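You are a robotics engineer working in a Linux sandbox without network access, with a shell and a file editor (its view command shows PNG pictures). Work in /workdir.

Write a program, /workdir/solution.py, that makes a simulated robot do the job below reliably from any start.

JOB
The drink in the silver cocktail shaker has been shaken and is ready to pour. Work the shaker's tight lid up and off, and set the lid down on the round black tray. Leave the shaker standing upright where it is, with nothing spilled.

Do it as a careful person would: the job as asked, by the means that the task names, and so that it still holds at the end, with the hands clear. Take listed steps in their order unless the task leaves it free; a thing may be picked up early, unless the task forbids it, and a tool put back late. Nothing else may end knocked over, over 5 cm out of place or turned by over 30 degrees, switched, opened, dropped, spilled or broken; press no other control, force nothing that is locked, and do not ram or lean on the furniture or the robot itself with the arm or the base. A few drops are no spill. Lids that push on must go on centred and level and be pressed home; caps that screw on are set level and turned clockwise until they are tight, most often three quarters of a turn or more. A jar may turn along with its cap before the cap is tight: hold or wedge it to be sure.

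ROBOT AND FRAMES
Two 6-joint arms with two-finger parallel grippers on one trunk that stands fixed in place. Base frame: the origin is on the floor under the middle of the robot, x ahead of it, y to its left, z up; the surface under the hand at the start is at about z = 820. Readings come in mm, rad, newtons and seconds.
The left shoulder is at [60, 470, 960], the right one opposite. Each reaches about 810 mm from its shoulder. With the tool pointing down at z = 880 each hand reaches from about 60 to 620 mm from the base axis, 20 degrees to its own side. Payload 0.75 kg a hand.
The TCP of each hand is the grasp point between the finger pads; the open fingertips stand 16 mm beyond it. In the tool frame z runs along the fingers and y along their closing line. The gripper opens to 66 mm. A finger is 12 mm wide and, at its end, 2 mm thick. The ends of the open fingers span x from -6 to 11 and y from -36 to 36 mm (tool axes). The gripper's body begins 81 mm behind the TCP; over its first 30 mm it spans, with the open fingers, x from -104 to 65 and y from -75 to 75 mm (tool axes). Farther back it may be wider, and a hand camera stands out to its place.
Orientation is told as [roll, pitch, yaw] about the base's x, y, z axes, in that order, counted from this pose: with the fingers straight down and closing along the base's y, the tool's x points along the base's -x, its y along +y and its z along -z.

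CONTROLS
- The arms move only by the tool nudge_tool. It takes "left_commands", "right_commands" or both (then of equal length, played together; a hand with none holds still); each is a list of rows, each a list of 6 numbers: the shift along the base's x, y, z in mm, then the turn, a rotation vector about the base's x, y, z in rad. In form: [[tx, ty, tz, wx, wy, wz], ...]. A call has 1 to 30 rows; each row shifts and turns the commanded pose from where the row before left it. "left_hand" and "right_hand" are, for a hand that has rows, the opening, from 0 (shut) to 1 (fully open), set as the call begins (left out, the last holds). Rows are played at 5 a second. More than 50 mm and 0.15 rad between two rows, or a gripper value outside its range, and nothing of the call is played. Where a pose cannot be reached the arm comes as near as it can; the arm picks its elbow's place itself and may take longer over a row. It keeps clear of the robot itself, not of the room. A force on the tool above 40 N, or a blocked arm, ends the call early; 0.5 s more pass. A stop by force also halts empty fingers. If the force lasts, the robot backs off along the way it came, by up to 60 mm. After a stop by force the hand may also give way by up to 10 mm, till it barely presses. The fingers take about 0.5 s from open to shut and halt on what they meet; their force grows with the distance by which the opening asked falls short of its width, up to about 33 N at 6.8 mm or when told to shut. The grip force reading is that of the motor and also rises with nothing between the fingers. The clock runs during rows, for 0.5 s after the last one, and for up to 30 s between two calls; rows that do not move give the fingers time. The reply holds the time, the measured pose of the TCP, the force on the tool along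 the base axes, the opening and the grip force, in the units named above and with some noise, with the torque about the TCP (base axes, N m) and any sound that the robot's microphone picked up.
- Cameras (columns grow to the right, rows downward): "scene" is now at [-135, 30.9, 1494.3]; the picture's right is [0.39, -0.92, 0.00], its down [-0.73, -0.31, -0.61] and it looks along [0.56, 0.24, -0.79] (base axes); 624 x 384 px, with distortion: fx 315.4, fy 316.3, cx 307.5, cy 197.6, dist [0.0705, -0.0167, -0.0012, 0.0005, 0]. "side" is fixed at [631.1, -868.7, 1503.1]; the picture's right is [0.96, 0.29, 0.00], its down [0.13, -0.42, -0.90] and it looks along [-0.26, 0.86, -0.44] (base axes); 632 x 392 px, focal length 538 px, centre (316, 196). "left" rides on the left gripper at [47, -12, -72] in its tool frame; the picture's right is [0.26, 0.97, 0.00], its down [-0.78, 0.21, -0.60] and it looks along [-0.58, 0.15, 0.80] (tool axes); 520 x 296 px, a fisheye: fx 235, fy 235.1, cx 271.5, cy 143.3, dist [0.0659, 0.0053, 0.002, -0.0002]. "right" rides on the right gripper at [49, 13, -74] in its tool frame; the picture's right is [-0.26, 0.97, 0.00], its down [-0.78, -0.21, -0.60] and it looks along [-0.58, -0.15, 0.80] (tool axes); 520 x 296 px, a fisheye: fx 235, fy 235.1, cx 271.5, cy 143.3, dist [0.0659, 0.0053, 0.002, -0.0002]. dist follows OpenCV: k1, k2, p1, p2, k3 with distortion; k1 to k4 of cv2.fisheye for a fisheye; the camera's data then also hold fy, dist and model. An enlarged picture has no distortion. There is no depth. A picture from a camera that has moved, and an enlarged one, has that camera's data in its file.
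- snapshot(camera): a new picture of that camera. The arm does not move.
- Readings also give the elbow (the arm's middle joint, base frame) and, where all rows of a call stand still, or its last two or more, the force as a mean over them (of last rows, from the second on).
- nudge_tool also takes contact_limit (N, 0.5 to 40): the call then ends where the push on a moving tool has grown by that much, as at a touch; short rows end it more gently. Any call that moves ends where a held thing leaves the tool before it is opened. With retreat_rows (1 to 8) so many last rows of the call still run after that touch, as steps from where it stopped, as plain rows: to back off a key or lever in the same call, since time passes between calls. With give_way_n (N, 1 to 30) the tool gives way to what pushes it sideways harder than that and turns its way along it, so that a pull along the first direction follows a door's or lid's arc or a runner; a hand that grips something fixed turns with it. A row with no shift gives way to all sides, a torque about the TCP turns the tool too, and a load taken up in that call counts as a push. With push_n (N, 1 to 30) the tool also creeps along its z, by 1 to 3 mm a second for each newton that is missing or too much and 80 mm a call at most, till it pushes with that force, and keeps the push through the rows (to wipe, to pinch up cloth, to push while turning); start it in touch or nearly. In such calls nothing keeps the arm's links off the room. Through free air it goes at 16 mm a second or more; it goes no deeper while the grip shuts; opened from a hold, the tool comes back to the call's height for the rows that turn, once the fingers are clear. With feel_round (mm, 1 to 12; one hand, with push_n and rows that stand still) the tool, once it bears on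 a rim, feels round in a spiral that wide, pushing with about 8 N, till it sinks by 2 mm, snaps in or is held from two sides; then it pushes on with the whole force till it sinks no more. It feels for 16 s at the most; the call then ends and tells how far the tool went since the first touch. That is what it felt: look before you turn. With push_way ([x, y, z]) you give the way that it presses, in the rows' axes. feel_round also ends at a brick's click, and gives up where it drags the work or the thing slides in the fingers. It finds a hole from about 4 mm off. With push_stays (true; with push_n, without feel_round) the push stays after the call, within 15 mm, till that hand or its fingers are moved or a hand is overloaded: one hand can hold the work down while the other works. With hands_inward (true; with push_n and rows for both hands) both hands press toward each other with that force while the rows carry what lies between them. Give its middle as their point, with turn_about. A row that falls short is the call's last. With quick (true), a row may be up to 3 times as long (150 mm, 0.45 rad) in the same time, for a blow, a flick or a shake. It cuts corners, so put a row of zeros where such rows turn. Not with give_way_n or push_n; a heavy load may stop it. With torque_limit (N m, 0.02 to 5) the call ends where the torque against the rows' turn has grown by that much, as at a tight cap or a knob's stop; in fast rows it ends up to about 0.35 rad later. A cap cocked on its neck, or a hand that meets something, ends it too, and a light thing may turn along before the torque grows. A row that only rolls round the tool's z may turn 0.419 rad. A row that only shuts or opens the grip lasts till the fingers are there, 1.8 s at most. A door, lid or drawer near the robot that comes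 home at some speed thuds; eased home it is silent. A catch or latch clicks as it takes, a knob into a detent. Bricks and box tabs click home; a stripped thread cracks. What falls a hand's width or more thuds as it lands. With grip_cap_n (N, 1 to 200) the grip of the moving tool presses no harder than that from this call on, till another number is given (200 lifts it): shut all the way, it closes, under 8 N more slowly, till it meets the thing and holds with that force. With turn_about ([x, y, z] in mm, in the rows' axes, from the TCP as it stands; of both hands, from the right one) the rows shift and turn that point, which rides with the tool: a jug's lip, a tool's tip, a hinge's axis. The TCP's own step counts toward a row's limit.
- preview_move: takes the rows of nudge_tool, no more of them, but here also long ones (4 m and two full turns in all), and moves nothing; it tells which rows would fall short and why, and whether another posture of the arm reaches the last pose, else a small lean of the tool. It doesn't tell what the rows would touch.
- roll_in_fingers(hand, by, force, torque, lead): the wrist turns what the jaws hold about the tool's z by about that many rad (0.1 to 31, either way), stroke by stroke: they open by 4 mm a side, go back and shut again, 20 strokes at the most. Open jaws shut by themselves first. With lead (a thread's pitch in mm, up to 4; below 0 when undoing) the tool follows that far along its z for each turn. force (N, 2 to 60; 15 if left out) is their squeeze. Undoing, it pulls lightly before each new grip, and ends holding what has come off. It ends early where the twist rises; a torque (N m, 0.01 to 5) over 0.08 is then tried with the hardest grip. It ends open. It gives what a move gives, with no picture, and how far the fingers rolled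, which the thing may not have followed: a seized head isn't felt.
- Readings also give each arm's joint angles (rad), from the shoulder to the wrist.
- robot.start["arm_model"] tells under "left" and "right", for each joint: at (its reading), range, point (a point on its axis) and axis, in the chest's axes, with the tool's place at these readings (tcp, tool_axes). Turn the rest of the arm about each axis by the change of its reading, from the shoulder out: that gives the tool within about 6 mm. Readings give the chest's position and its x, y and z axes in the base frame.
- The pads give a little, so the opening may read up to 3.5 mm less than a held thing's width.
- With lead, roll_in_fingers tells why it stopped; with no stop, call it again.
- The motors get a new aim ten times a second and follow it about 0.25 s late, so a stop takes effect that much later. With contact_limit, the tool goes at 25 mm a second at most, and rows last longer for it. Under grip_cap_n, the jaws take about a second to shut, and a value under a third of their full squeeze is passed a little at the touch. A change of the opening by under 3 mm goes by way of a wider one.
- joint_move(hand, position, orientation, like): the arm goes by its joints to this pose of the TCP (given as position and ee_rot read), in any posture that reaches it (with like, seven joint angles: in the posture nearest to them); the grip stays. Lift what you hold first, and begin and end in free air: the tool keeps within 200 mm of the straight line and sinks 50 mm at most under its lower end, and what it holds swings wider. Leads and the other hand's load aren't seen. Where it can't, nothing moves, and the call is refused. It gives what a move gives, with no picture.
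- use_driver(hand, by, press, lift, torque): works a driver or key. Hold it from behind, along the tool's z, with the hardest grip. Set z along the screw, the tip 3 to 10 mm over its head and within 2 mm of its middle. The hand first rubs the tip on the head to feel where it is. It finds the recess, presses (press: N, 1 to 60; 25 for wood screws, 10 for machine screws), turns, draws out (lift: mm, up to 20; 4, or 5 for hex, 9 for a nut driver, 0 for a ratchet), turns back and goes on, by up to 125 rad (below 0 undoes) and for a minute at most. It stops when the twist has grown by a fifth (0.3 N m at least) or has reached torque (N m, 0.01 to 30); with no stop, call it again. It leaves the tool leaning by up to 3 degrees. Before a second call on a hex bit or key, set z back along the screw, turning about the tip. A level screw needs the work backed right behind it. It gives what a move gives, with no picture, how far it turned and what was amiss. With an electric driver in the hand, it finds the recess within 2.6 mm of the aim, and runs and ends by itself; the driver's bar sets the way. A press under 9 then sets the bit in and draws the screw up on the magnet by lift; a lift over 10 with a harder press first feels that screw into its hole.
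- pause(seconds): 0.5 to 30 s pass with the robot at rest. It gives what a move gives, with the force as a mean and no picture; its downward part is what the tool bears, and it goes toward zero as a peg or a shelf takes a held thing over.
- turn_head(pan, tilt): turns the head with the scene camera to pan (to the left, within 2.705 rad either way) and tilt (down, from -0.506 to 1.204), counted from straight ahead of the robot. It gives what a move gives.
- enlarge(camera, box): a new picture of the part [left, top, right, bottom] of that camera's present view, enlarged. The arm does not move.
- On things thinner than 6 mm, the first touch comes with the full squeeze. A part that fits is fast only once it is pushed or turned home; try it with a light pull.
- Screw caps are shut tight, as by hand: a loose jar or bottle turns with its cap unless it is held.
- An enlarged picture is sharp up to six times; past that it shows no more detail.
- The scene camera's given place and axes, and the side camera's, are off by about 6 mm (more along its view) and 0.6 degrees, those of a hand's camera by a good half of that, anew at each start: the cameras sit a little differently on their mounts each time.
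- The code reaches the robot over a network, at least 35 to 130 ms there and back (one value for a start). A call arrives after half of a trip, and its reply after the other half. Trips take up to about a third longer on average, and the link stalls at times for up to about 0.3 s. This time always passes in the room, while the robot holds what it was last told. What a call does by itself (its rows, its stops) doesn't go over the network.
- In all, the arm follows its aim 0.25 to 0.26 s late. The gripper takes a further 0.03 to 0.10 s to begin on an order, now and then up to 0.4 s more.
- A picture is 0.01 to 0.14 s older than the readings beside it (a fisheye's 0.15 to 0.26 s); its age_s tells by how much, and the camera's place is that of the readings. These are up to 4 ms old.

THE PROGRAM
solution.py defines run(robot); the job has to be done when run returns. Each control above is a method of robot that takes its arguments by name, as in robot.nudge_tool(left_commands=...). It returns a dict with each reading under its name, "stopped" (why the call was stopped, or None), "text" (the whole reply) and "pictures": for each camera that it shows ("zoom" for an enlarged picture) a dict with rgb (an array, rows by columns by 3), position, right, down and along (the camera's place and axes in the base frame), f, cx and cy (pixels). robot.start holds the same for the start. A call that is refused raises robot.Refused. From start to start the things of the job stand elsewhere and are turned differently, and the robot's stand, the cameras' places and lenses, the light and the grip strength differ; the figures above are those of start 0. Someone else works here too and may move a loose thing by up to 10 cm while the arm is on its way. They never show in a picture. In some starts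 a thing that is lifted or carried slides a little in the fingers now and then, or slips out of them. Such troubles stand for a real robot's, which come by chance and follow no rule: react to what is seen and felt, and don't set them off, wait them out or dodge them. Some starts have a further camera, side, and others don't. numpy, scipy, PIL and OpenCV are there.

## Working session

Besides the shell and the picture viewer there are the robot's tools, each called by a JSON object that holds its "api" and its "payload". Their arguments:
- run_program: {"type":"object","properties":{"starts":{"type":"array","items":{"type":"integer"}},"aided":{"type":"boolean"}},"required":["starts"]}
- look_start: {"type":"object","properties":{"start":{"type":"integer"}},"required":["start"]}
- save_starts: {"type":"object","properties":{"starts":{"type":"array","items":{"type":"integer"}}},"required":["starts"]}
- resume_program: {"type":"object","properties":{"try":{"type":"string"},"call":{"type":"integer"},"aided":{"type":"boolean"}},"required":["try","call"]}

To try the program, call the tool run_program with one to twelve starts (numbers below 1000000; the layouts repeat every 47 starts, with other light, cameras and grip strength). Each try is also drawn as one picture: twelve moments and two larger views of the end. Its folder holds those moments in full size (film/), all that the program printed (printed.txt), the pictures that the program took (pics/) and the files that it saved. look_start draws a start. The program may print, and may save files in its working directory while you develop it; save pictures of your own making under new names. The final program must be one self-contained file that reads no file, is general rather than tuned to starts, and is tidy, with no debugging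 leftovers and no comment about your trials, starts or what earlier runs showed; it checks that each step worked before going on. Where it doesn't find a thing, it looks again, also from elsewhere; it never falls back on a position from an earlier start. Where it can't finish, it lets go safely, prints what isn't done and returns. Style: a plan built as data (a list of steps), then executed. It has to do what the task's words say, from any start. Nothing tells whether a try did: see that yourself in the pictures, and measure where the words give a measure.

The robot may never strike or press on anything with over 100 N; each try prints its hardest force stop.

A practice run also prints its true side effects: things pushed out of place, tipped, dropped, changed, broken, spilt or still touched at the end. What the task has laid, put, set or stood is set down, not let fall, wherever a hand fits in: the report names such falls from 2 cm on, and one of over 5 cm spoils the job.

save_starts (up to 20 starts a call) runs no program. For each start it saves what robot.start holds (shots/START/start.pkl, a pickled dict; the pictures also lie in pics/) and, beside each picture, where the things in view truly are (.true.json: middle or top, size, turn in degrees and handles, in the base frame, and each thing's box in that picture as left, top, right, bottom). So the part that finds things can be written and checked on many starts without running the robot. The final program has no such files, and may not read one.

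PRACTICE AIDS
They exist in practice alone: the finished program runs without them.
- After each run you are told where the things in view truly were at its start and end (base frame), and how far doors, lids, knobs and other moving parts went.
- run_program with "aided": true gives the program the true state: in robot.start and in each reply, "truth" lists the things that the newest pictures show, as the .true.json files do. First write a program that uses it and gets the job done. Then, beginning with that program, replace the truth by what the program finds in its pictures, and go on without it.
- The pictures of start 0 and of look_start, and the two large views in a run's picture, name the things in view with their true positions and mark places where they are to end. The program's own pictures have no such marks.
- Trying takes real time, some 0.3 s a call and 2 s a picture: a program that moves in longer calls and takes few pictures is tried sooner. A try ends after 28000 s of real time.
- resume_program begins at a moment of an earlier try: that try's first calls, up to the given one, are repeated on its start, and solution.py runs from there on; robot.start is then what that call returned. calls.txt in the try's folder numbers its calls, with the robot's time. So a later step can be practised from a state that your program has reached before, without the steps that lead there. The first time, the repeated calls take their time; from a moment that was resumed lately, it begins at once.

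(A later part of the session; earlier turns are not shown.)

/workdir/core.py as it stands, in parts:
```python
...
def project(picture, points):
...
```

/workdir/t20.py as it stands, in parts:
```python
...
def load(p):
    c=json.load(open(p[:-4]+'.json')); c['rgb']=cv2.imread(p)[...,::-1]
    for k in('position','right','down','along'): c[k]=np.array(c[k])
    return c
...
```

{"api": "run_program", "payload": {"starts": [0], "aided": true}}

```text
start 0: the program crashed; ended at 6 s after 5 calls; force stops 0; side effects: none; picture: runs/041_start0/film.png
truly, at the start (base frame, mm): cocktail shaker middle [358.0, -3.0, 903.0], turned 94.0 degrees; round tray middle [447.0, 285.0, 832.0], turned -95.0 degrees; shaker lid middle [358.0, -3.0, 1005.0], turned 94.0 degrees; shot glass middle [585.0, 18.0, 850.0], turned -90.0 degrees; cocktail cherry middle [579.0, -184.0, 833.0], turned -40.0 degrees; shot glass middle [585.0, -62.0, 850.0], turned -90.0 degrees; cocktail cherry middle [579.0, -252.0, 833.0], turned 60.0 degrees; garnish dish middle [595.0, -220.0, 835.0], turned -88.0 degrees; cocktail cherry middle [611.0, -150.0, 833.0], turned -90.0 degrees; cocktail cherry middle [611.0, -218.0, 833.0], turned 10.0 degrees
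truly, at the end (base frame, mm): cocktail shaker middle [358.0, -3.0, 903.0], turned 94.0 degrees; round tray middle [447.0, 285.0, 832.0], turned -95.0 degrees; sugar glass middle [380.0, 558.0, 855.0], turned -90.0 degrees; teaspoon middle [525.0, 558.0, 827.0], turned -10.0 degrees; bar spoon middle [555.0, -540.0, 824.0], turned -88.0 degrees; cocktail glass middle [670.0, 558.0, 890.0], turned -90.0 degrees; muddler middle [615.0, -520.0, 834.0], turned -93.0 degrees; ice bucket handle middle [496.0, 821.0, 987.0], turned to 93.0 degrees (shut 93.0, open -93.0); cocktail cherry middle [611.0, -286.0, 833.0], turned 110.0 degrees; cocktail cherry middle [579.0, -252.0, 833.0], turned 60.0 degrees; tongs middle [360.0, 773.0, 835.0], turned -87.0 degrees
truly, parts that move: ice bucket handle turns from 93 (shut) to -93 (open) degrees: 93 at the start, 93 to 93 on the way, 93 at the end
Traceback (most recent call last):
  File "solution.py", line 348, in call
    return getattr(self.robot, control)(**arguments)
           ~~~~~~~~~~~~~~~~~~~~~~~~~~~~^^^^^^^^^^^^^
  File "solution.py", line 1107, in f
    try: r=getattr(s._r,name)(**kw)
           ~~~~~~~~~~~~~~~~~~^^^^^^
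Refused: it found no way there; nothing moved

During handling of the above exception, another exception occurred:

Traceback (most recent call last):
  File "solution.py", line 1178, in run
    try: _run(_Proxy(robot))
         ~~~~^^^^^^^^^^^^^^^
  File "solution.py", line 1089, in run
    arm.travel(Pose(p, pointing(b, pitch) @ rotation(UP * roll)))
    ~~~~~~~~~~^^^^^^^^^^^^^^^^^^^^^^^^^^^^^^^^^^^^^^^^^^^^^^^^^^^
  File "solution.py", line 447, in travel
    self.link.act('joint_move', hand=self.name, position=pose.position.tolist(),
    ~~~~~~~~~~~~~^^^^^^^^^^^^^^^^^^^^^^^^^^^^^^^^^^^^^^^^^^^^^^^^^^^^^^^^^^^^^^^
  File "solution.py", line 353, in act
    self.readings = self.call(control, **arguments)
                    ~~~~~~~~~^^^^^^^^^^^^^^^^^^^^^^
  File "solution.py", line 350, in call
    raise Setback(f'{control} was refused: {refusal}')
<run_path>.Setback: joint_move was refused: it found no way there; nothing moved
```

```bash
cd /workdir; cat > t28.py <<'EOF'
from core import *
import pickle,itertools
out=pickle.load(open('runs/041_start0/hand.pkl','rb')); ims=[]
for z,p,R in out:
    im=np.ascontiguousarray((255*(z['rgb'][...,::-1]/255.)**.5).astype(np.uint8)); k=640/im.shape[0]; im=cv2.resize(im,None,fx=k,fy=k,interpolation=cv2.INTER_CUBIC)
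    def line(a,b,c):
        u=project(z,np.array([a,b],float)@R.T+p)*k; cv2.line(im,tuple(map(int,u[0])),tuple(map(int,u[1])),c,1,cv2.LINE_AA)
    for zz,c in((-81,(0,255,0)),(-111,(0,255,255)),(-180,(0,0,255))):
        C=[(-104,-75,zz),(-104,75,zz),(65,75,zz),(65,-75,zz)]
        for i in range(4): line(C[i],C[(i+1)%4],c)
    line((0,0,16),(0,0,-200),(255,0,0))
    ims.append(im[:640,:640])
cv2.imwrite('pics/hand.png',np.vstack([np.hstack(ims[:2]),np.hstack(ims[2:])]))
EOF
python t28.py
```

```text
Traceback (most recent call last):
  File "/workdir/t28.py", line 3, in <module>
    out=pickle.load(open('runs/041_start0/hand.pkl','rb')); ims=[]
                    ~~~~^^^^^^^^^^^^^^^^^^^^^^^^^^^^^^^^^
FileNotFoundError: [Errno 2] No such file or directory: 'runs/041_start0/hand.pkl'
```

View /workdir/pics/hand.png

```text
The path /workdir/pics/hand.png does not exist. Please provide a valid path.
```

```bash
cd /workdir; cat mk.sh; wc -l p_head.py p_robot.py p_job.py core.py; cat p_head.py
```

```text
cat p_head.py p_robot.py p_job.py > core.py; cat core.py $1 dbg.py > solution.py
   328 p_head.py
   243 p_robot.py
   508 p_job.py
  1079 core.py
  2158 total
"""Take the lid off a cocktail shaker and set it down on the round tray.

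The right hand holds the shaker at its foot, the only place narrow enough for
the gripper. The left hand works the lid off by its knob and takes it to the
tray. Things are found by fitting their outlines to the edges in a picture.
Lengths are in mm, angles in rad.
"""
from collections import namedtuple

import cv2
import numpy as np
from scipy.spatial.transform import Rotation

UP = np.array([0., 0., 1.])
LEVEL = np.eye(3)
COUNTER = 820.
SEEN, SURE = .14, .21  # how well an outline must fit a picture
ASTRAY = 12.  # how far the shaker may end from where it stood
ROUNDS = 12  # how often the robot takes stock and plans

# A round thing: stretches of its wall, its sharp rings and the inner corner of a recess
# in its foot, as (height, radius), and the height of the part whose place matters most.
Shape = namedtuple('Shape', 'walls rings recesses pivot')
Place = namedtuple('Place', 'foot axes score')
Pose = namedtuple('Pose', 'position axes')
Step = namedtuple('Step', 'name action')

BODY = [(4, 31.2), (80, 35.6), (155.5, 40.8)]
DOME = [(4.5, 43.1), (10, 42.7), (15, 41.3), (21, 38.6), (27, 34.5), (32.4, 28), (34.6, 22), (35.5, 16.5)]
KNOB = [(35.5, 16.8), (55, 16.8)]
LID_RINGS = [(1.8, 44.6), (57, 15.2)]
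LID_SEAT = 156.
KNOB_BASE = 35.5
TRAY_FLOOR = 4.


def raised(profile, by):
    return [(height + by, radius) for height, radius in profile]


LID = Shape([DOME, KNOB], LID_RINGS, [(10, 41.3)], 25)
SHAKER = Shape([BODY, raised(DOME, LID_SEAT), raised(KNOB, LID_SEAT)],
               [(.8, 29.8)] + raised(LID_RINGS, LID_SEAT), [], 80)
OPEN_SHAKER = Shape([BODY + [(165, 41.3)]], [(.8, 29.8), (165, 41.3)], [], 80)
MOUTH = Shape([[(-16, 39.6), (9, 41.3)]], [(9, 41.3)], [], 9)
TRAY = Shape([[(2, 165), (22, 175)]], [(24, 175)], [], 20)


class Setback(Exception):
    """A step did not have the result that it should."""


# ---------------------------------------------------------------- geometry

def unit(vector):
    return vector / np.linalg.norm(vector, axis=-1, keepdims=True)


def rotation(vector):
    return Rotation.from_rotvec(vector).as_matrix()


def turn_between(start, end):
    return Rotation.from_matrix(end @ start.T).as_rotvec()


def level_distance(a, b):
    return np.linalg.norm((a - b)[:2])


def is_upright(axes):
    return axes[2, 2] > .7


def middle_of(lid):
    return lid.foot + lid.axes[:, 2] * LID.pivot


def is_on_shaker(lid):
    return lid.foot[2] > COUNTER + 100


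def rest_height(axes):
    """How high the lid's foot is over a surface on which the lid rests with these axes."""
    height, radius = np.vstack([DOME, KNOB, LID_RINGS]).T
    return max(radius * np.hypot(*axes[:2, 2]) - height * axes[2, 2]) + 1.8


def pointing(yaw, pitch):
    """Tool axes with the fingers along yaw, dipped by pitch, and closing level."""
    z = np.array([np.cos(yaw) * np.cos(pitch), np.sin(yaw) * np.cos(pitch), -np.sin(pitch)])
    y = np.array([-np.sin(yaw), np.cos(yaw), 0])
    return np.c_[np.cross(y, z), y, z]


# ------------------------------------------------------------------ vision

def project(picture, points):
    axes = np.float32([picture['right'], picture['down'], picture['along']])
    local = (np.float32(points) - np.float32(picture['position'])) @ axes.T
    depth = np.maximum(local[..., 2], 1.)
    a, b = local[..., 0] / depth, local[..., 1] / depth
    if picture.get('model') == 'radial':
        k1, k2, p1, p2, k3 = picture['dist']
        r2 = np.minimum(a * a + b * b, 3.)
        gain = 1 + r2 * (k1 + r2 * (k2 + r2 * k3))
        a, b = (a * gain + 2 * p1 * a * b + p2 * (r2 + 2 * a * a),
                b * gain + p1 * (r2 + 2 * b * b) + 2 * p2 * a * b)
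    return np.float32(np.stack([picture['cx'] - .5 + picture['f'] * a,
                                picture['cy'] - .5 + picture.get('fy', picture['f']) * b], -1))


def circle(height, radius, start, gap):
    angle = start + np.linspace(0, 2 * np.pi, int(2 * np.pi * radius / gap), endpoint=False)
    cosine, sine, zero = np.cos(angle), np.sin(angle), 0 * angle
    return np.c_[radius * cosine, radius * sine, height + zero], np.c_[-sine, cosine, zero]


def outline(shape, eye, gap):
    """Points, gap apart, and tangents of the edges that a shape shows to an eye (its own frame)."""
    distance, bearing = np.hypot(*eye[:2]), np.arctan2(eye[1], eye[0])
    points, tangents = [], []
    for wall in map(np.array, shape.walls):
        arc = np.r_[0, np.cumsum(np.hypot(*np.diff(wall, axis=0).T))]
        along = np.linspace(0, arc[-1], 400)
        before, here, after = (np.array([np.interp(along + d, arc, column) for column in wall.T])
                               for d in (-3, 0, 3))
        (height, radius), (rise, flare) = here, after - before
        cosine = (radius - flare / np.maximum(rise, 1e-3) * (height - eye[2])) / distance
        grazed = abs(cosine) < 1
        if not grazed.any():
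            continue
        for side in (-1, 1):
            angle = bearing + side * np.arccos(np.clip(cosine, -1, 1))
            point = np.c_[radius * np.cos(angle), radius * np.sin(angle), height][grazed]
            normal = np.c_[rise * np.cos(angle), rise * np.sin(angle), -flare][grazed]
            tangent = unit(np.cross(normal, point - eye))
            length = np.r_[0, np.cumsum(abs((np.diff(point, axis=0) * tangent[1:]).sum(1)))]
            marks = np.arange(min(gap / 2, length[-1]), length[-1] + 1e-9, gap)
            keep = np.unique(np.searchsorted(length, marks))
            points.append(point[keep])
            tangents.append(tangent[keep])
    for height, radius in shape.rings:
        point, tangent = circle(height, radius, bearing, gap)
        points.append(point)
        tangents.append(tangent)
    points, tangents, solid = np.vstack(points), np.vstack(tangents), np.vstack(shape.walls)
    rays = points[:, None] + unit(eye - points)[:, None] * np.geomspace(2, 220, 40)[:, None]
    inside = np.interp(rays[..., 2], solid[:, 0], solid[:, 1], left=0, right=0) - 1.5
    shown = (np.hypot(rays[..., 0], rays[..., 1]) >= inside).all(1)
    points, tangents = points[shown], tangents[shown]
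    for height, radius in shape.recesses * int(eye[2] < 0):
        point, tangent = circle(height, radius, bearing, gap)
        shown = np.hypot(*(point + (eye - point) * height / (height - eye[2])).T[:2]) < radius + 1
        points, tangents = np.vstack([points, point[shown]]), np.vstack([tangents, tangent[shown]])
    return points, tangents


def edge_field(picture, sigma=1.1):
    """Thin edges, coded by their direction alone: on polished steel contrast tells little."""
    grey = cv2.GaussianBlur(np.sqrt(np.float32(picture['rgb']).mean(2) + 8) * 16, (0, 0), sigma)
    gx, gy = cv2.Sobel(grey, -1, 1, 0, scale=1 / 8), cv2.Sobel(grey, -1, 0, 1, scale=1 / 8)
    slope = np.hypot(gx, gy) + 1e-6
    v, u = np.indices(slope.shape, np.float32)
    beside = [cv2.remap(slope, u + s * gx / slope, v + s * gy / slope, cv2.INTER_LINEAR) for s in (-1, 1)]
    weight = (slope >= np.maximum(*beside)) * slope ** 2 / (slope ** 2 + 1.5 ** 2) * picture.get('mask', 1)
    weight[:3] = weight[-3:] = weight[:, :3] = weight[:, -3:] = 0
    angle = np.arctan2(gy, gx)
    return np.float32(np.dstack([weight * wave(n * angle) for n in (2, 4) for wave in (np.cos, np.sin)]))


def soften(field, blur):
    near, far = (cv2.GaussianBlur(field, (0, 0), sigma) for sigma in (blur, 3 * blur + 2))
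    return (near - .7 * far) * blur * 1.8


def agreement(picture, field, points, tangents):
    """How well each of several outlines lies along the picture's edges."""
    pixels = project(picture, points)
    dx, dy = np.moveaxis(project(picture, points + tangents) - pixels, -1, 0)
    square = dx * dx + dy * dy + 1e-9
    c, s = (dy * dy - dx * dx) / square, -2 * dx * dy / square
    found = cv2.remap(field, pixels[..., 0], pixels[..., 1], cv2.INTER_LINEAR, borderValue=0)
    return (.6 * (found[..., 0] * c + found[..., 1] * s)
            + .4 * (found[..., 2] * (c * c - s * s) + found[..., 3] * 2 * c * s)).mean(1)


def peaks(points, scores, apart):
    """The three best of many scored points, each some way from the others."""
    scores, places = scores.copy(), []
    for _ in range(3):
        best = scores.argmax()
        places.append(Place(points[best], LEVEL, scores[best]))
        scores[np.linalg.norm(points - points[best], axis=1) < apart] = -1
    return places


def search(picture, shape, height, middle, half):
    """The likeliest places of an upright shape with its foot at this height in a rectangle about middle."""
    field = soften(edge_field(picture, .8), 1.3)
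    tile = np.stack(np.meshgrid(*[np.arange(-50, 50, 5)] * 2, [0]), -1).reshape(-1, 3)
    feet, scores = [], []
    for dx in np.arange(50 - half[0], half[0], 100):
        for dy in np.arange(50 - half[1], half[1], 100):
            centre = np.array([middle[0] + dx, middle[1] + dy, height])
            points, tangents = outline(shape, picture['position'] - centre, 6)
            feet.append(centre + tile)
            scores.append(agreement(picture, field, points + feet[-1][:, None], tangents[None]))
    return peaks(np.vstack(feet), np.concatenate(scores), 45)


# Rounds of a fit, coarse to fine: blur (px), gap (mm), new trials, trials kept.
FIT_ROUNDS = [(6, 7, 0, 300), (5, 7, 6000, 200), (3.5, 6, 5000, 100), (2.5, 5, 4000, 60), (1.8, 4, 3000, 30),
              (1.3, 3, 2000, 10), (1, 2, 800, 4), (1, 2, 800, 1), (.9, 2, 600, 1)]


def fit(picture, shape, guess, shift, lean):
    """The place of a shape, given a guess that may be off by about shift and lean."""
    rng = np.random.default_rng(0)
    field = edge_field(picture)
    pivot = UP * shape.pivot
    centre = guess.foot + guess.axes @ pivot
    sight = centre - picture['position']
    pixel = np.linalg.norm(sight) / picture['f']
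    spread = np.r_[np.ones(3) * shift, lean, lean]

    def placed(trials):
        axes = guess.axes @ rotation(np.c_[trials[:, 3:], np.zeros(len(trials))])
        return centre + trials[:, :3] - axes @ pivot, axes

    trials = np.vstack([np.zeros(5), rng.uniform(-2, 2, (12000, 5)) * spread])
    for blur, gap, new, kept in FIT_ROUNDS:
        steps = rng.normal(size=(new, 5)) * [1, 1, 1, 1 / 60, 1 / 60] * rng.uniform(.15, 1, (new, 1))
        steps[:, :3] += unit(sight) * rng.normal(size=(new, 1)) * 2
        steps = np.clip(steps * blur * pixel, -spread, spread)
        trials = np.vstack([trials, trials[rng.integers(len(trials), size=new)] + steps])
        feet, axes = placed(trials)
        points, tangents = map(np.float32, outline(shape, (picture['position'] - feet[0]) @ axes[0], gap))
        turns, soft = np.float32(axes).transpose(0, 2, 1), soften(field, blur)
        scores = np.concatenate([
            agreement(picture, soft, points @ turns[part] + np.float32(feet[part, None]), tangents @ turns[part])
            for part in np.array_split(np.arange(len(trials)), 6)])
        order = np.argsort(.002 * ((trials / spread) ** 2).sum(1) - scores)[:kept]
        trials = trials[order]
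    foot, axes = feet[order[0]], axes[order[0]]
    pixels = project(picture, points @ axes.T + foot)[None]
    mask = picture.get('mask', np.ones(field.shape[:2], np.uint8))
    in_view = cv2.remap(mask, pixels[..., 0], pixels[..., 1], cv2.INTER_NEAREST, borderValue=0).mean()
    return Place(foot, axes, float(scores[order[0]] / max(in_view, .5)))


# The ways a loose lid comes to rest: upright, leaning, on its side, on its knob.
ATTITUDES = [rotation(UP * heading) @ rotation([0, tilt, 0])
             for tilt, count in [(0, 1), (.5, 6), (2.13, 12), (np.pi, 1)]
             for heading in np.linspace(0, 2 * np.pi, count, endpoint=False)]


def lid_likeness(picture, lid):
    """A lid's place, scored without the edges of any one direction, so that no straight line passes for it."""
    points, tangents = outline(LID, (picture['position'] - lid.foot) @ lid.axes, 2)
    points, tangents = points @ lid.axes.T + lid.foot, tangents @ lid.axes.T
    scores = agreement(picture, soften(edge_field(picture), 1.2), points[:, None], tangents[:, None])
    pixels = project(picture, points)
    directions = np.arctan2(*(project(picture, points + tangents) - pixels).T)
    kept = abs(np.sin(directions - np.arange(0, np.pi, np.pi / 12)[:, None])) > .42
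    return lid._replace(score=float((kept @ scores / np.maximum(kept.sum(1), 15)).min()))


def fit_any_way_up(picture, middle):
    """The lid's place near middle; of fits that are about as good, one in which it can rest."""
    places = []
    for axes in ATTITUDES:
        guess = Place(middle - axes[:, 2] * LID.pivot, axes, 0)
        place = lid_likeness(picture, fit(picture, LID, guess, [28, 28, 12], .13))
        places.append(place._replace(score=place.score - .1 * abs(place.axes[2, 2] - axes[2, 2])))
    return max(places, key=lambda place: place.score)


def changed_spots(earlier, picture, shaker, middle, half):
    """Lid-sized spots on the counter, the shaker aside, where two pictures differ by more than a slight shift."""
    then, now = (cv2.GaussianBlur(np.sqrt(np.float32(p['rgb']) + 8), (0, 0), 1) for p in (earlier, picture))
    near = np.ones((5, 5))
    excess = np.maximum(now - cv2.dilate(then, near), cv2.erode(then, near) - now).max(2)
    changed = cv2.morphologyEx(np.float32(excess > .5), cv2.MORPH_OPEN, np.ones((3, 3)))
    points = outline(SHAKER, picture['position'] - shaker.foot, 6)[0] * [1.3, 1.3, 1.03] + shaker.foot
    cv2.fillConvexPoly(changed, cv2.convexHull(np.int32(project(picture, points))), 0)
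    x, y = np.meshgrid(*[np.arange(at - by, at + by, 5) for at, by in zip(middle, half)])
    grid = np.dstack([x, y, np.full(x.shape, COUNTER + 30)])
    share = cv2.GaussianBlur(cv2.remap(changed, project(picture, grid), None, cv2.INTER_LINEAR), (0, 0), 7)
    return [spot.foot for spot in peaks(grid.reshape(-1, 3), share.ravel(), 110) if spot.score > .17]


# One finger in tool axes, y counted from its pad: edges (from, to, samples) and corners.
FINGER_EDGES = [((7.4, 0, 16), (-2.4, 0, 16), 10), ((-2.4, 0, 16), (-10.6, 0, -25), 20),
                ((7.4, 1.8, 16), (13.4, 11.2, -10), 20), ((7.4, 0, 16), (13.8, 0, -10), 8)]
FINGER_HULL = [(8.2, -.8, 16.5), (-3.2, -.8, 16.5), (8.2, 2.6, 16.5), (-15, -.8, -40),
               (21, -.8, -35), (21, 21, -35), (-15, 21, -35)]


def on_fingers(points, width):
    return [(np.array(points) + [0, width / 2, 0]) * [1, side, 1] for side in (-1, 1)]


def mount_error(picture, position, axes, width):
    """How far, in tool axes, a hand's camera sees its own fingers from where they should be."""
    points, tangents = [], []
    for start, end, samples in FINGER_EDGES:
        for a, b in on_fingers([start, end], width):
            points.append(a + (b - a) * np.linspace(.05, .95, samples)[:, None])
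            tangents.append(np.tile(unit(b - a), (samples, 1)))
    points, tangents = np.vstack(points) @ axes.T + position, np.vstack(tangents) @ axes.T
    rng, field = np.random.default_rng(0), edge_field(picture)
    trials = rng.uniform(-12, 12, (6000, 3))
    for blur, kept, step in [(5, 60, 2), (3, 20, 1.2), (2, 5, .6), (1, 1, .3), (1, 1, .1), (1, 1, 0)]:
        scores = agreement(picture, soften(field, blur), points + (trials @ axes.T)[:, None], tangents[None])
        best = trials[np.argsort(-scores)[:kept]]
        trials = np.vstack([best, best[rng.integers(kept, size=1500)] + rng.normal(size=(1500, 3)) * step])
    return best[0], float(scores.max())


def finger_mask(picture, position, axes, width):
    mask = np.ones(picture['rgb'].shape[:2], np.uint8)
    for hull in on_fingers(FINGER_HULL, width):
        pixels = project(picture, hull @ axes.T + position).clip(-5000, 5000)
        cv2.fillConvexPoly(mask, cv2.convexHull(np.int32(pixels)), 0)
    return mask
```

```bash
cd /workdir; cat p_robot.py
```

```text
# ------------------------------------------------------------------- robot

READ_AXES = np.diag([-1., 1., -1.])


class Link:
    """The robot, its latest readings, and the poses that its soft arms are told to hold."""

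    def __init__(self, robot):
        self.robot = robot
        self.readings = robot.start
        self.aims = {}

    def pose(self, hand):
        turn = Rotation.from_euler('xyz', self.readings[f'{hand}_ee_rot']).as_matrix()
        return Pose(np.array(self.readings[f'{hand}_position']), turn @ READ_AXES)

    def call(self, control, **arguments):
        try:
            return getattr(self.robot, control)(**arguments)
        except self.robot.Refused as refusal:
            raise Setback(f'{control} was refused: {refusal}')

    def act(self, control, **arguments):
        self.readings = self.call(control, **arguments)
        stop = self.readings['stopped'] or ''
        for hand in self.aims:
            moved = f'{hand}_commands' in arguments or arguments.get('hand') == hand
            halted = stop and (moved or f'({hand} hand)' in stop or 'left the tool' in stop)
            if halted or f'{hand} hand out of reach' in self.readings['text']:
                self.aims[hand] = self.pose(hand)
        if stop:
            raise Setback(stop)

    def snapshot(self, camera):
        return self.call('snapshot', camera=camera)['pictures'][camera]

    def enlarge(self, camera, box):
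        return self.call('enlarge', camera=camera, box=box)['pictures']['zoom']


class Arm:
    """One arm: its reach, its moves, and what its hand's camera sees."""
    UPPER, FORE, TOOL, CRANK = 306., 300., 200., .196
    SPARE, BEND = 20., .35
    VIEW = [123, 0, 419, 296]
    # The way in to a grip, in tool axes: along it the hand's camera keeps the target in sight.
    WAY = np.array([-np.sin(.44), 0, np.cos(.44)])

    def __init__(self, link, name, climb):
        self.link, self.name = link, name
        self.climb = climb  # how steeply the hand rises as it leaves a thing
        self.side = 1 if name == 'left' else -1
        self.shoulder = np.array([60., 470. * self.side, 960.])
        self.close_by = False
        self.mount, self.mount_score = np.zeros(3), 0.
        link.aims[name] = link.pose(name)

    @property
    def position(self):
        return self.link.pose(self.name).position

    @property
    def axes(self):
        return self.link.pose(self.name).axes

    @property
    def width(self):
        return self.link.readings[f'{self.name}_width']

    def bearing(self, point):
        return np.arctan2(*(point - self.shoulder)[1::-1])

    def outward(self, point):
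        return unit((point - self.shoulder) * [1, 1, 0])

    def across(self, point):
        return pointing(self.bearing(point), 0)[:, 1]

    def in_plane(self, position, axes):
        """The pose with the fingers turned into the arm's plane: the wrist then never flips."""
        across = self.across(position)
        return Pose(position, rotation(np.cross(across, axes[:, 2]) * (axes[:, 2] @ across)) @ axes)

    def posture(self, pose):
        """Rough joint angles for a pose, elbow up, and the reach that the arm has to spare."""
        wrist = pose.position - self.TOOL * pose.axes[:, 2]
        heading, full = self.bearing(wrist), self.UPPER + self.FORE
        span = np.linalg.norm(wrist - self.shoulder)
        rise = np.arcsin((wrist - self.shoulder)[2] / span)
        fold = np.arccos(min(span / full, 1))
        down, _, ahead = pose.axes[:, 2] @ pointing(heading, fold - rise)
        roll = np.arctan2(*self.across(wrist) @ pose.axes[:, :2])
        return [-self.side * heading, np.pi / 2 - rise - fold - self.CRANK, 0., 2 * fold + self.CRANK,
                0., np.arctan2(down, ahead), -self.side * roll], full - span

    def strain(self, pose):
        """How ill a pose suits the arm: it is unsteady near full stretch and with a straight wrist."""
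        joints, spare = self.posture(pose)
        return (max(self.SPARE - spare, 0) / 5 + max(self.BEND - abs(joints[5]), 0) * 10
                + max(abs(joints[6]) - 2.8, 0) * 40)

    def cramp(self, pose):
        """How near a pose is to the end of the elbow's or the wrist's range."""
        joints, spare = self.posture(pose)
        return max(5 - spare, 0) + max(spare - 460, 0) / 7 + max(joints[5] - 2.05, 0) * 30

    def stand_off(self, pose, distance):
        """A pose on the way in to a grip, dipped further where the wrist would be straight."""
        for dip in np.arange(0, .6, .03):
            axes = rotation(self.across(pose.position) * dip) @ pose.axes
            station = self.in_plane(pose.position - distance * axes @ self.WAY, axes)
            if self.posture(station)[0][5] > min(self.BEND, self.posture(pose)[0][5]):
                break
        return station

    def travel(self, pose):
        orientation = Rotation.from_matrix(pose.axes @ READ_AXES).as_euler('xyz')
        self.link.act('joint_move', hand=self.name, position=pose.position.tolist(),
                      orientation=orientation.tolist(), like=[float(angle) for angle in self.posture(pose)[0]])
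        self.link.aims[self.name] = pose

    def rows(self, shift=(0, 0, 0), turn=(0, 0, 0), count=1, rest=1):
        """Rows for a move, drawn in where they would stretch the arm; the aim is taken to have made them."""
        rows = []
        for _ in range(count):
            old = self.link.aims[self.name]
            new = self.in_plane(old.position + np.divide(shift, count), rotation(np.divide(turn, count)) @ old.axes)
            new = Pose(new.position - max(6 - self.posture(new)[1], 0) * self.outward(new.position), new.axes)
            rows.append(np.r_[new.position - old.position, turn_between(old.axes, new.axes)].tolist())
            self.link.aims[self.name] = new
        return {f'{self.name}_commands': rows + [[0.] * 6] * rest}

    def nudge(self, shift, turn=(0, 0, 0), step=25.):
        count = int(max(np.linalg.norm(shift) / step, np.linalg.norm(turn) / .1)) + 1
        self.link.act('nudge_tool', **self.rows(shift, turn, min(count, 29)))

    def reach(self, pose, slack, step=25., tries=4):
        """Go to a pose and make up for what the soft joints fall short; slack is ahead, aside and up."""
        frame = rotation(UP * self.bearing(pose.position))
        self.nudge(pose.position - self.position, turn_between(self.axes, pose.axes), step)
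        for _ in range(tries):
            miss, turn = (pose.position - self.position) @ frame, turn_between(self.axes, pose.axes)
            off, askew = abs(miss) > slack, np.linalg.norm(turn) > .03
            if not (off.any() or askew):
                return
            self.nudge(frame @ (miss * off), turn * askew, step)
        if (abs((pose.position - self.position) @ frame) - slack).max() > 10:
            raise Setback(f'the {self.name} hand did not get to its place')

    def set_opening(self, opening):
        self.link.act('nudge_tool', **self.rows(count=0, rest=5), **{f'{self.name}_hand': opening})

    def lower_to_rest(self, lowest):
        """Sink until the hand no longer follows, as what it holds is borne."""
        heights = [self.position[2]]
        while len(heights) < 4 or heights[-4] - heights[-1] > 6:
            if heights[-1] < lowest:
                raise Setback('the lid met nothing to rest on')
            self.nudge(-5 * UP, step=3)
            heights.append(self.position[2])

    def bearing_down(self, pose, depth):
        """The shift and turn of the aim at which the soft joints keep a pose and press straight down."""
        aim = self.link.aims[self.name]
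        position = pose.position - depth * (UP + .35 * self.outward(pose.position))
        axes = rotation(.003 * depth * self.across(pose.position)) @ pose.axes
        return position - aim.position, turn_between(aim.axes, axes)

    def ease_off(self):
        """Aim just so far over the hand as it sags, so that it neither pushes nor pulls."""
        self.nudge(*self.bearing_down(self.link.pose(self.name), -6), step=6)

    def take_up_friction(self):
        """Raise the shoulder's aim until it just follows; else the hand would dip as the arm draws in."""
        start = self.position
        swing = -3 * self.across(start) / np.linalg.norm(start - self.shoulder)
        for _ in range(16):
            self.nudge(np.cross(swing, start - self.shoulder), swing)
            if self.position[2] > start[2] + 1.5:
                break

    def leave(self):
        """Let go and leave the way the hand came, in short steps that keep it on that line until it is clear."""
        if not self.close_by:
            return
        self.ease_off()
        self.set_opening(1)
        start, axes = self.link.pose(self.name)
        way = unit(self.climb * UP - axes @ self.WAY)
        self.take_up_friction()
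        for _ in range(12):
            gone = (self.position - start) @ way
            if gone > 38:
                break
            self.nudge(start + (max(gone, 0) + 5) * way - self.position, turn_between(self.axes, axes), step=4)
        self.nudge(-60 * axes @ self.WAY + 40 * UP)
        self.close_by = False

    def tucked(self, bearing):
        return Pose(self.shoulder + rotation(UP * bearing) @ [330, 0, 200], pointing(bearing, .8))

    def come_to(self, pose):
        """Go to a pose from above, swinging round and rolling the hand where there is room for it."""
        if self.position[2] < 1050:
            self.travel(Pose(self.tucked(self.bearing(self.position)).position, self.axes))
        position, axes = self.tucked(self.bearing(pose.position))
        self.travel(Pose(position, axes @ rotation(UP * np.arctan2(*self.across(position) @ pose.axes[:, :2]))))
        self.travel(pose)

    def park(self):
        if np.linalg.norm(self.position - self.tucked(0).position) < 30:
            return
        if self.position[2] < 1050:
            self.travel(self.tucked(self.bearing(self.position)))
        self.travel(self.tucked(0))

    def look(self):
        """A picture from the hand's camera, its place corrected and the fingers masked."""
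        picture = self.link.enlarge(self.name, self.VIEW)
        hand = self.position, self.axes, self.width
        if self.width > 65 and self.mount_score < .3:
            mount, score = mount_error(picture, *hand)
            if score > self.mount_score:
                self.mount, self.mount_score = mount, score
        picture = dict(picture, position=picture['position'] - self.axes @ self.mount)
        return dict(picture, mask=finger_mask(picture, *hand))

    def see(self, shape, guess, shift, lean):
        """Where the hand's camera sees a thing, in the terms of this arm's readings."""
        picture = self.look()
        for doubt, needed in [((shift, lean), SEEN), ((shift + 15, lean + .03), SEEN + .03)]:
            place = fit(picture, shape, guess, *doubt)
            if place.score > needed:
                return place
        raise Setback(f'the {self.name} hand does not see what it is to grip')

    def see_again(self, shape, place):
        """A small correction from close by, where the thing fills the picture and may not be made out."""
        now = fit(self.look(), shape, place, 3, .015)
        return now if now.score > SEEN and np.linalg.norm(now.foot - place.foot) < 4 else place
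```

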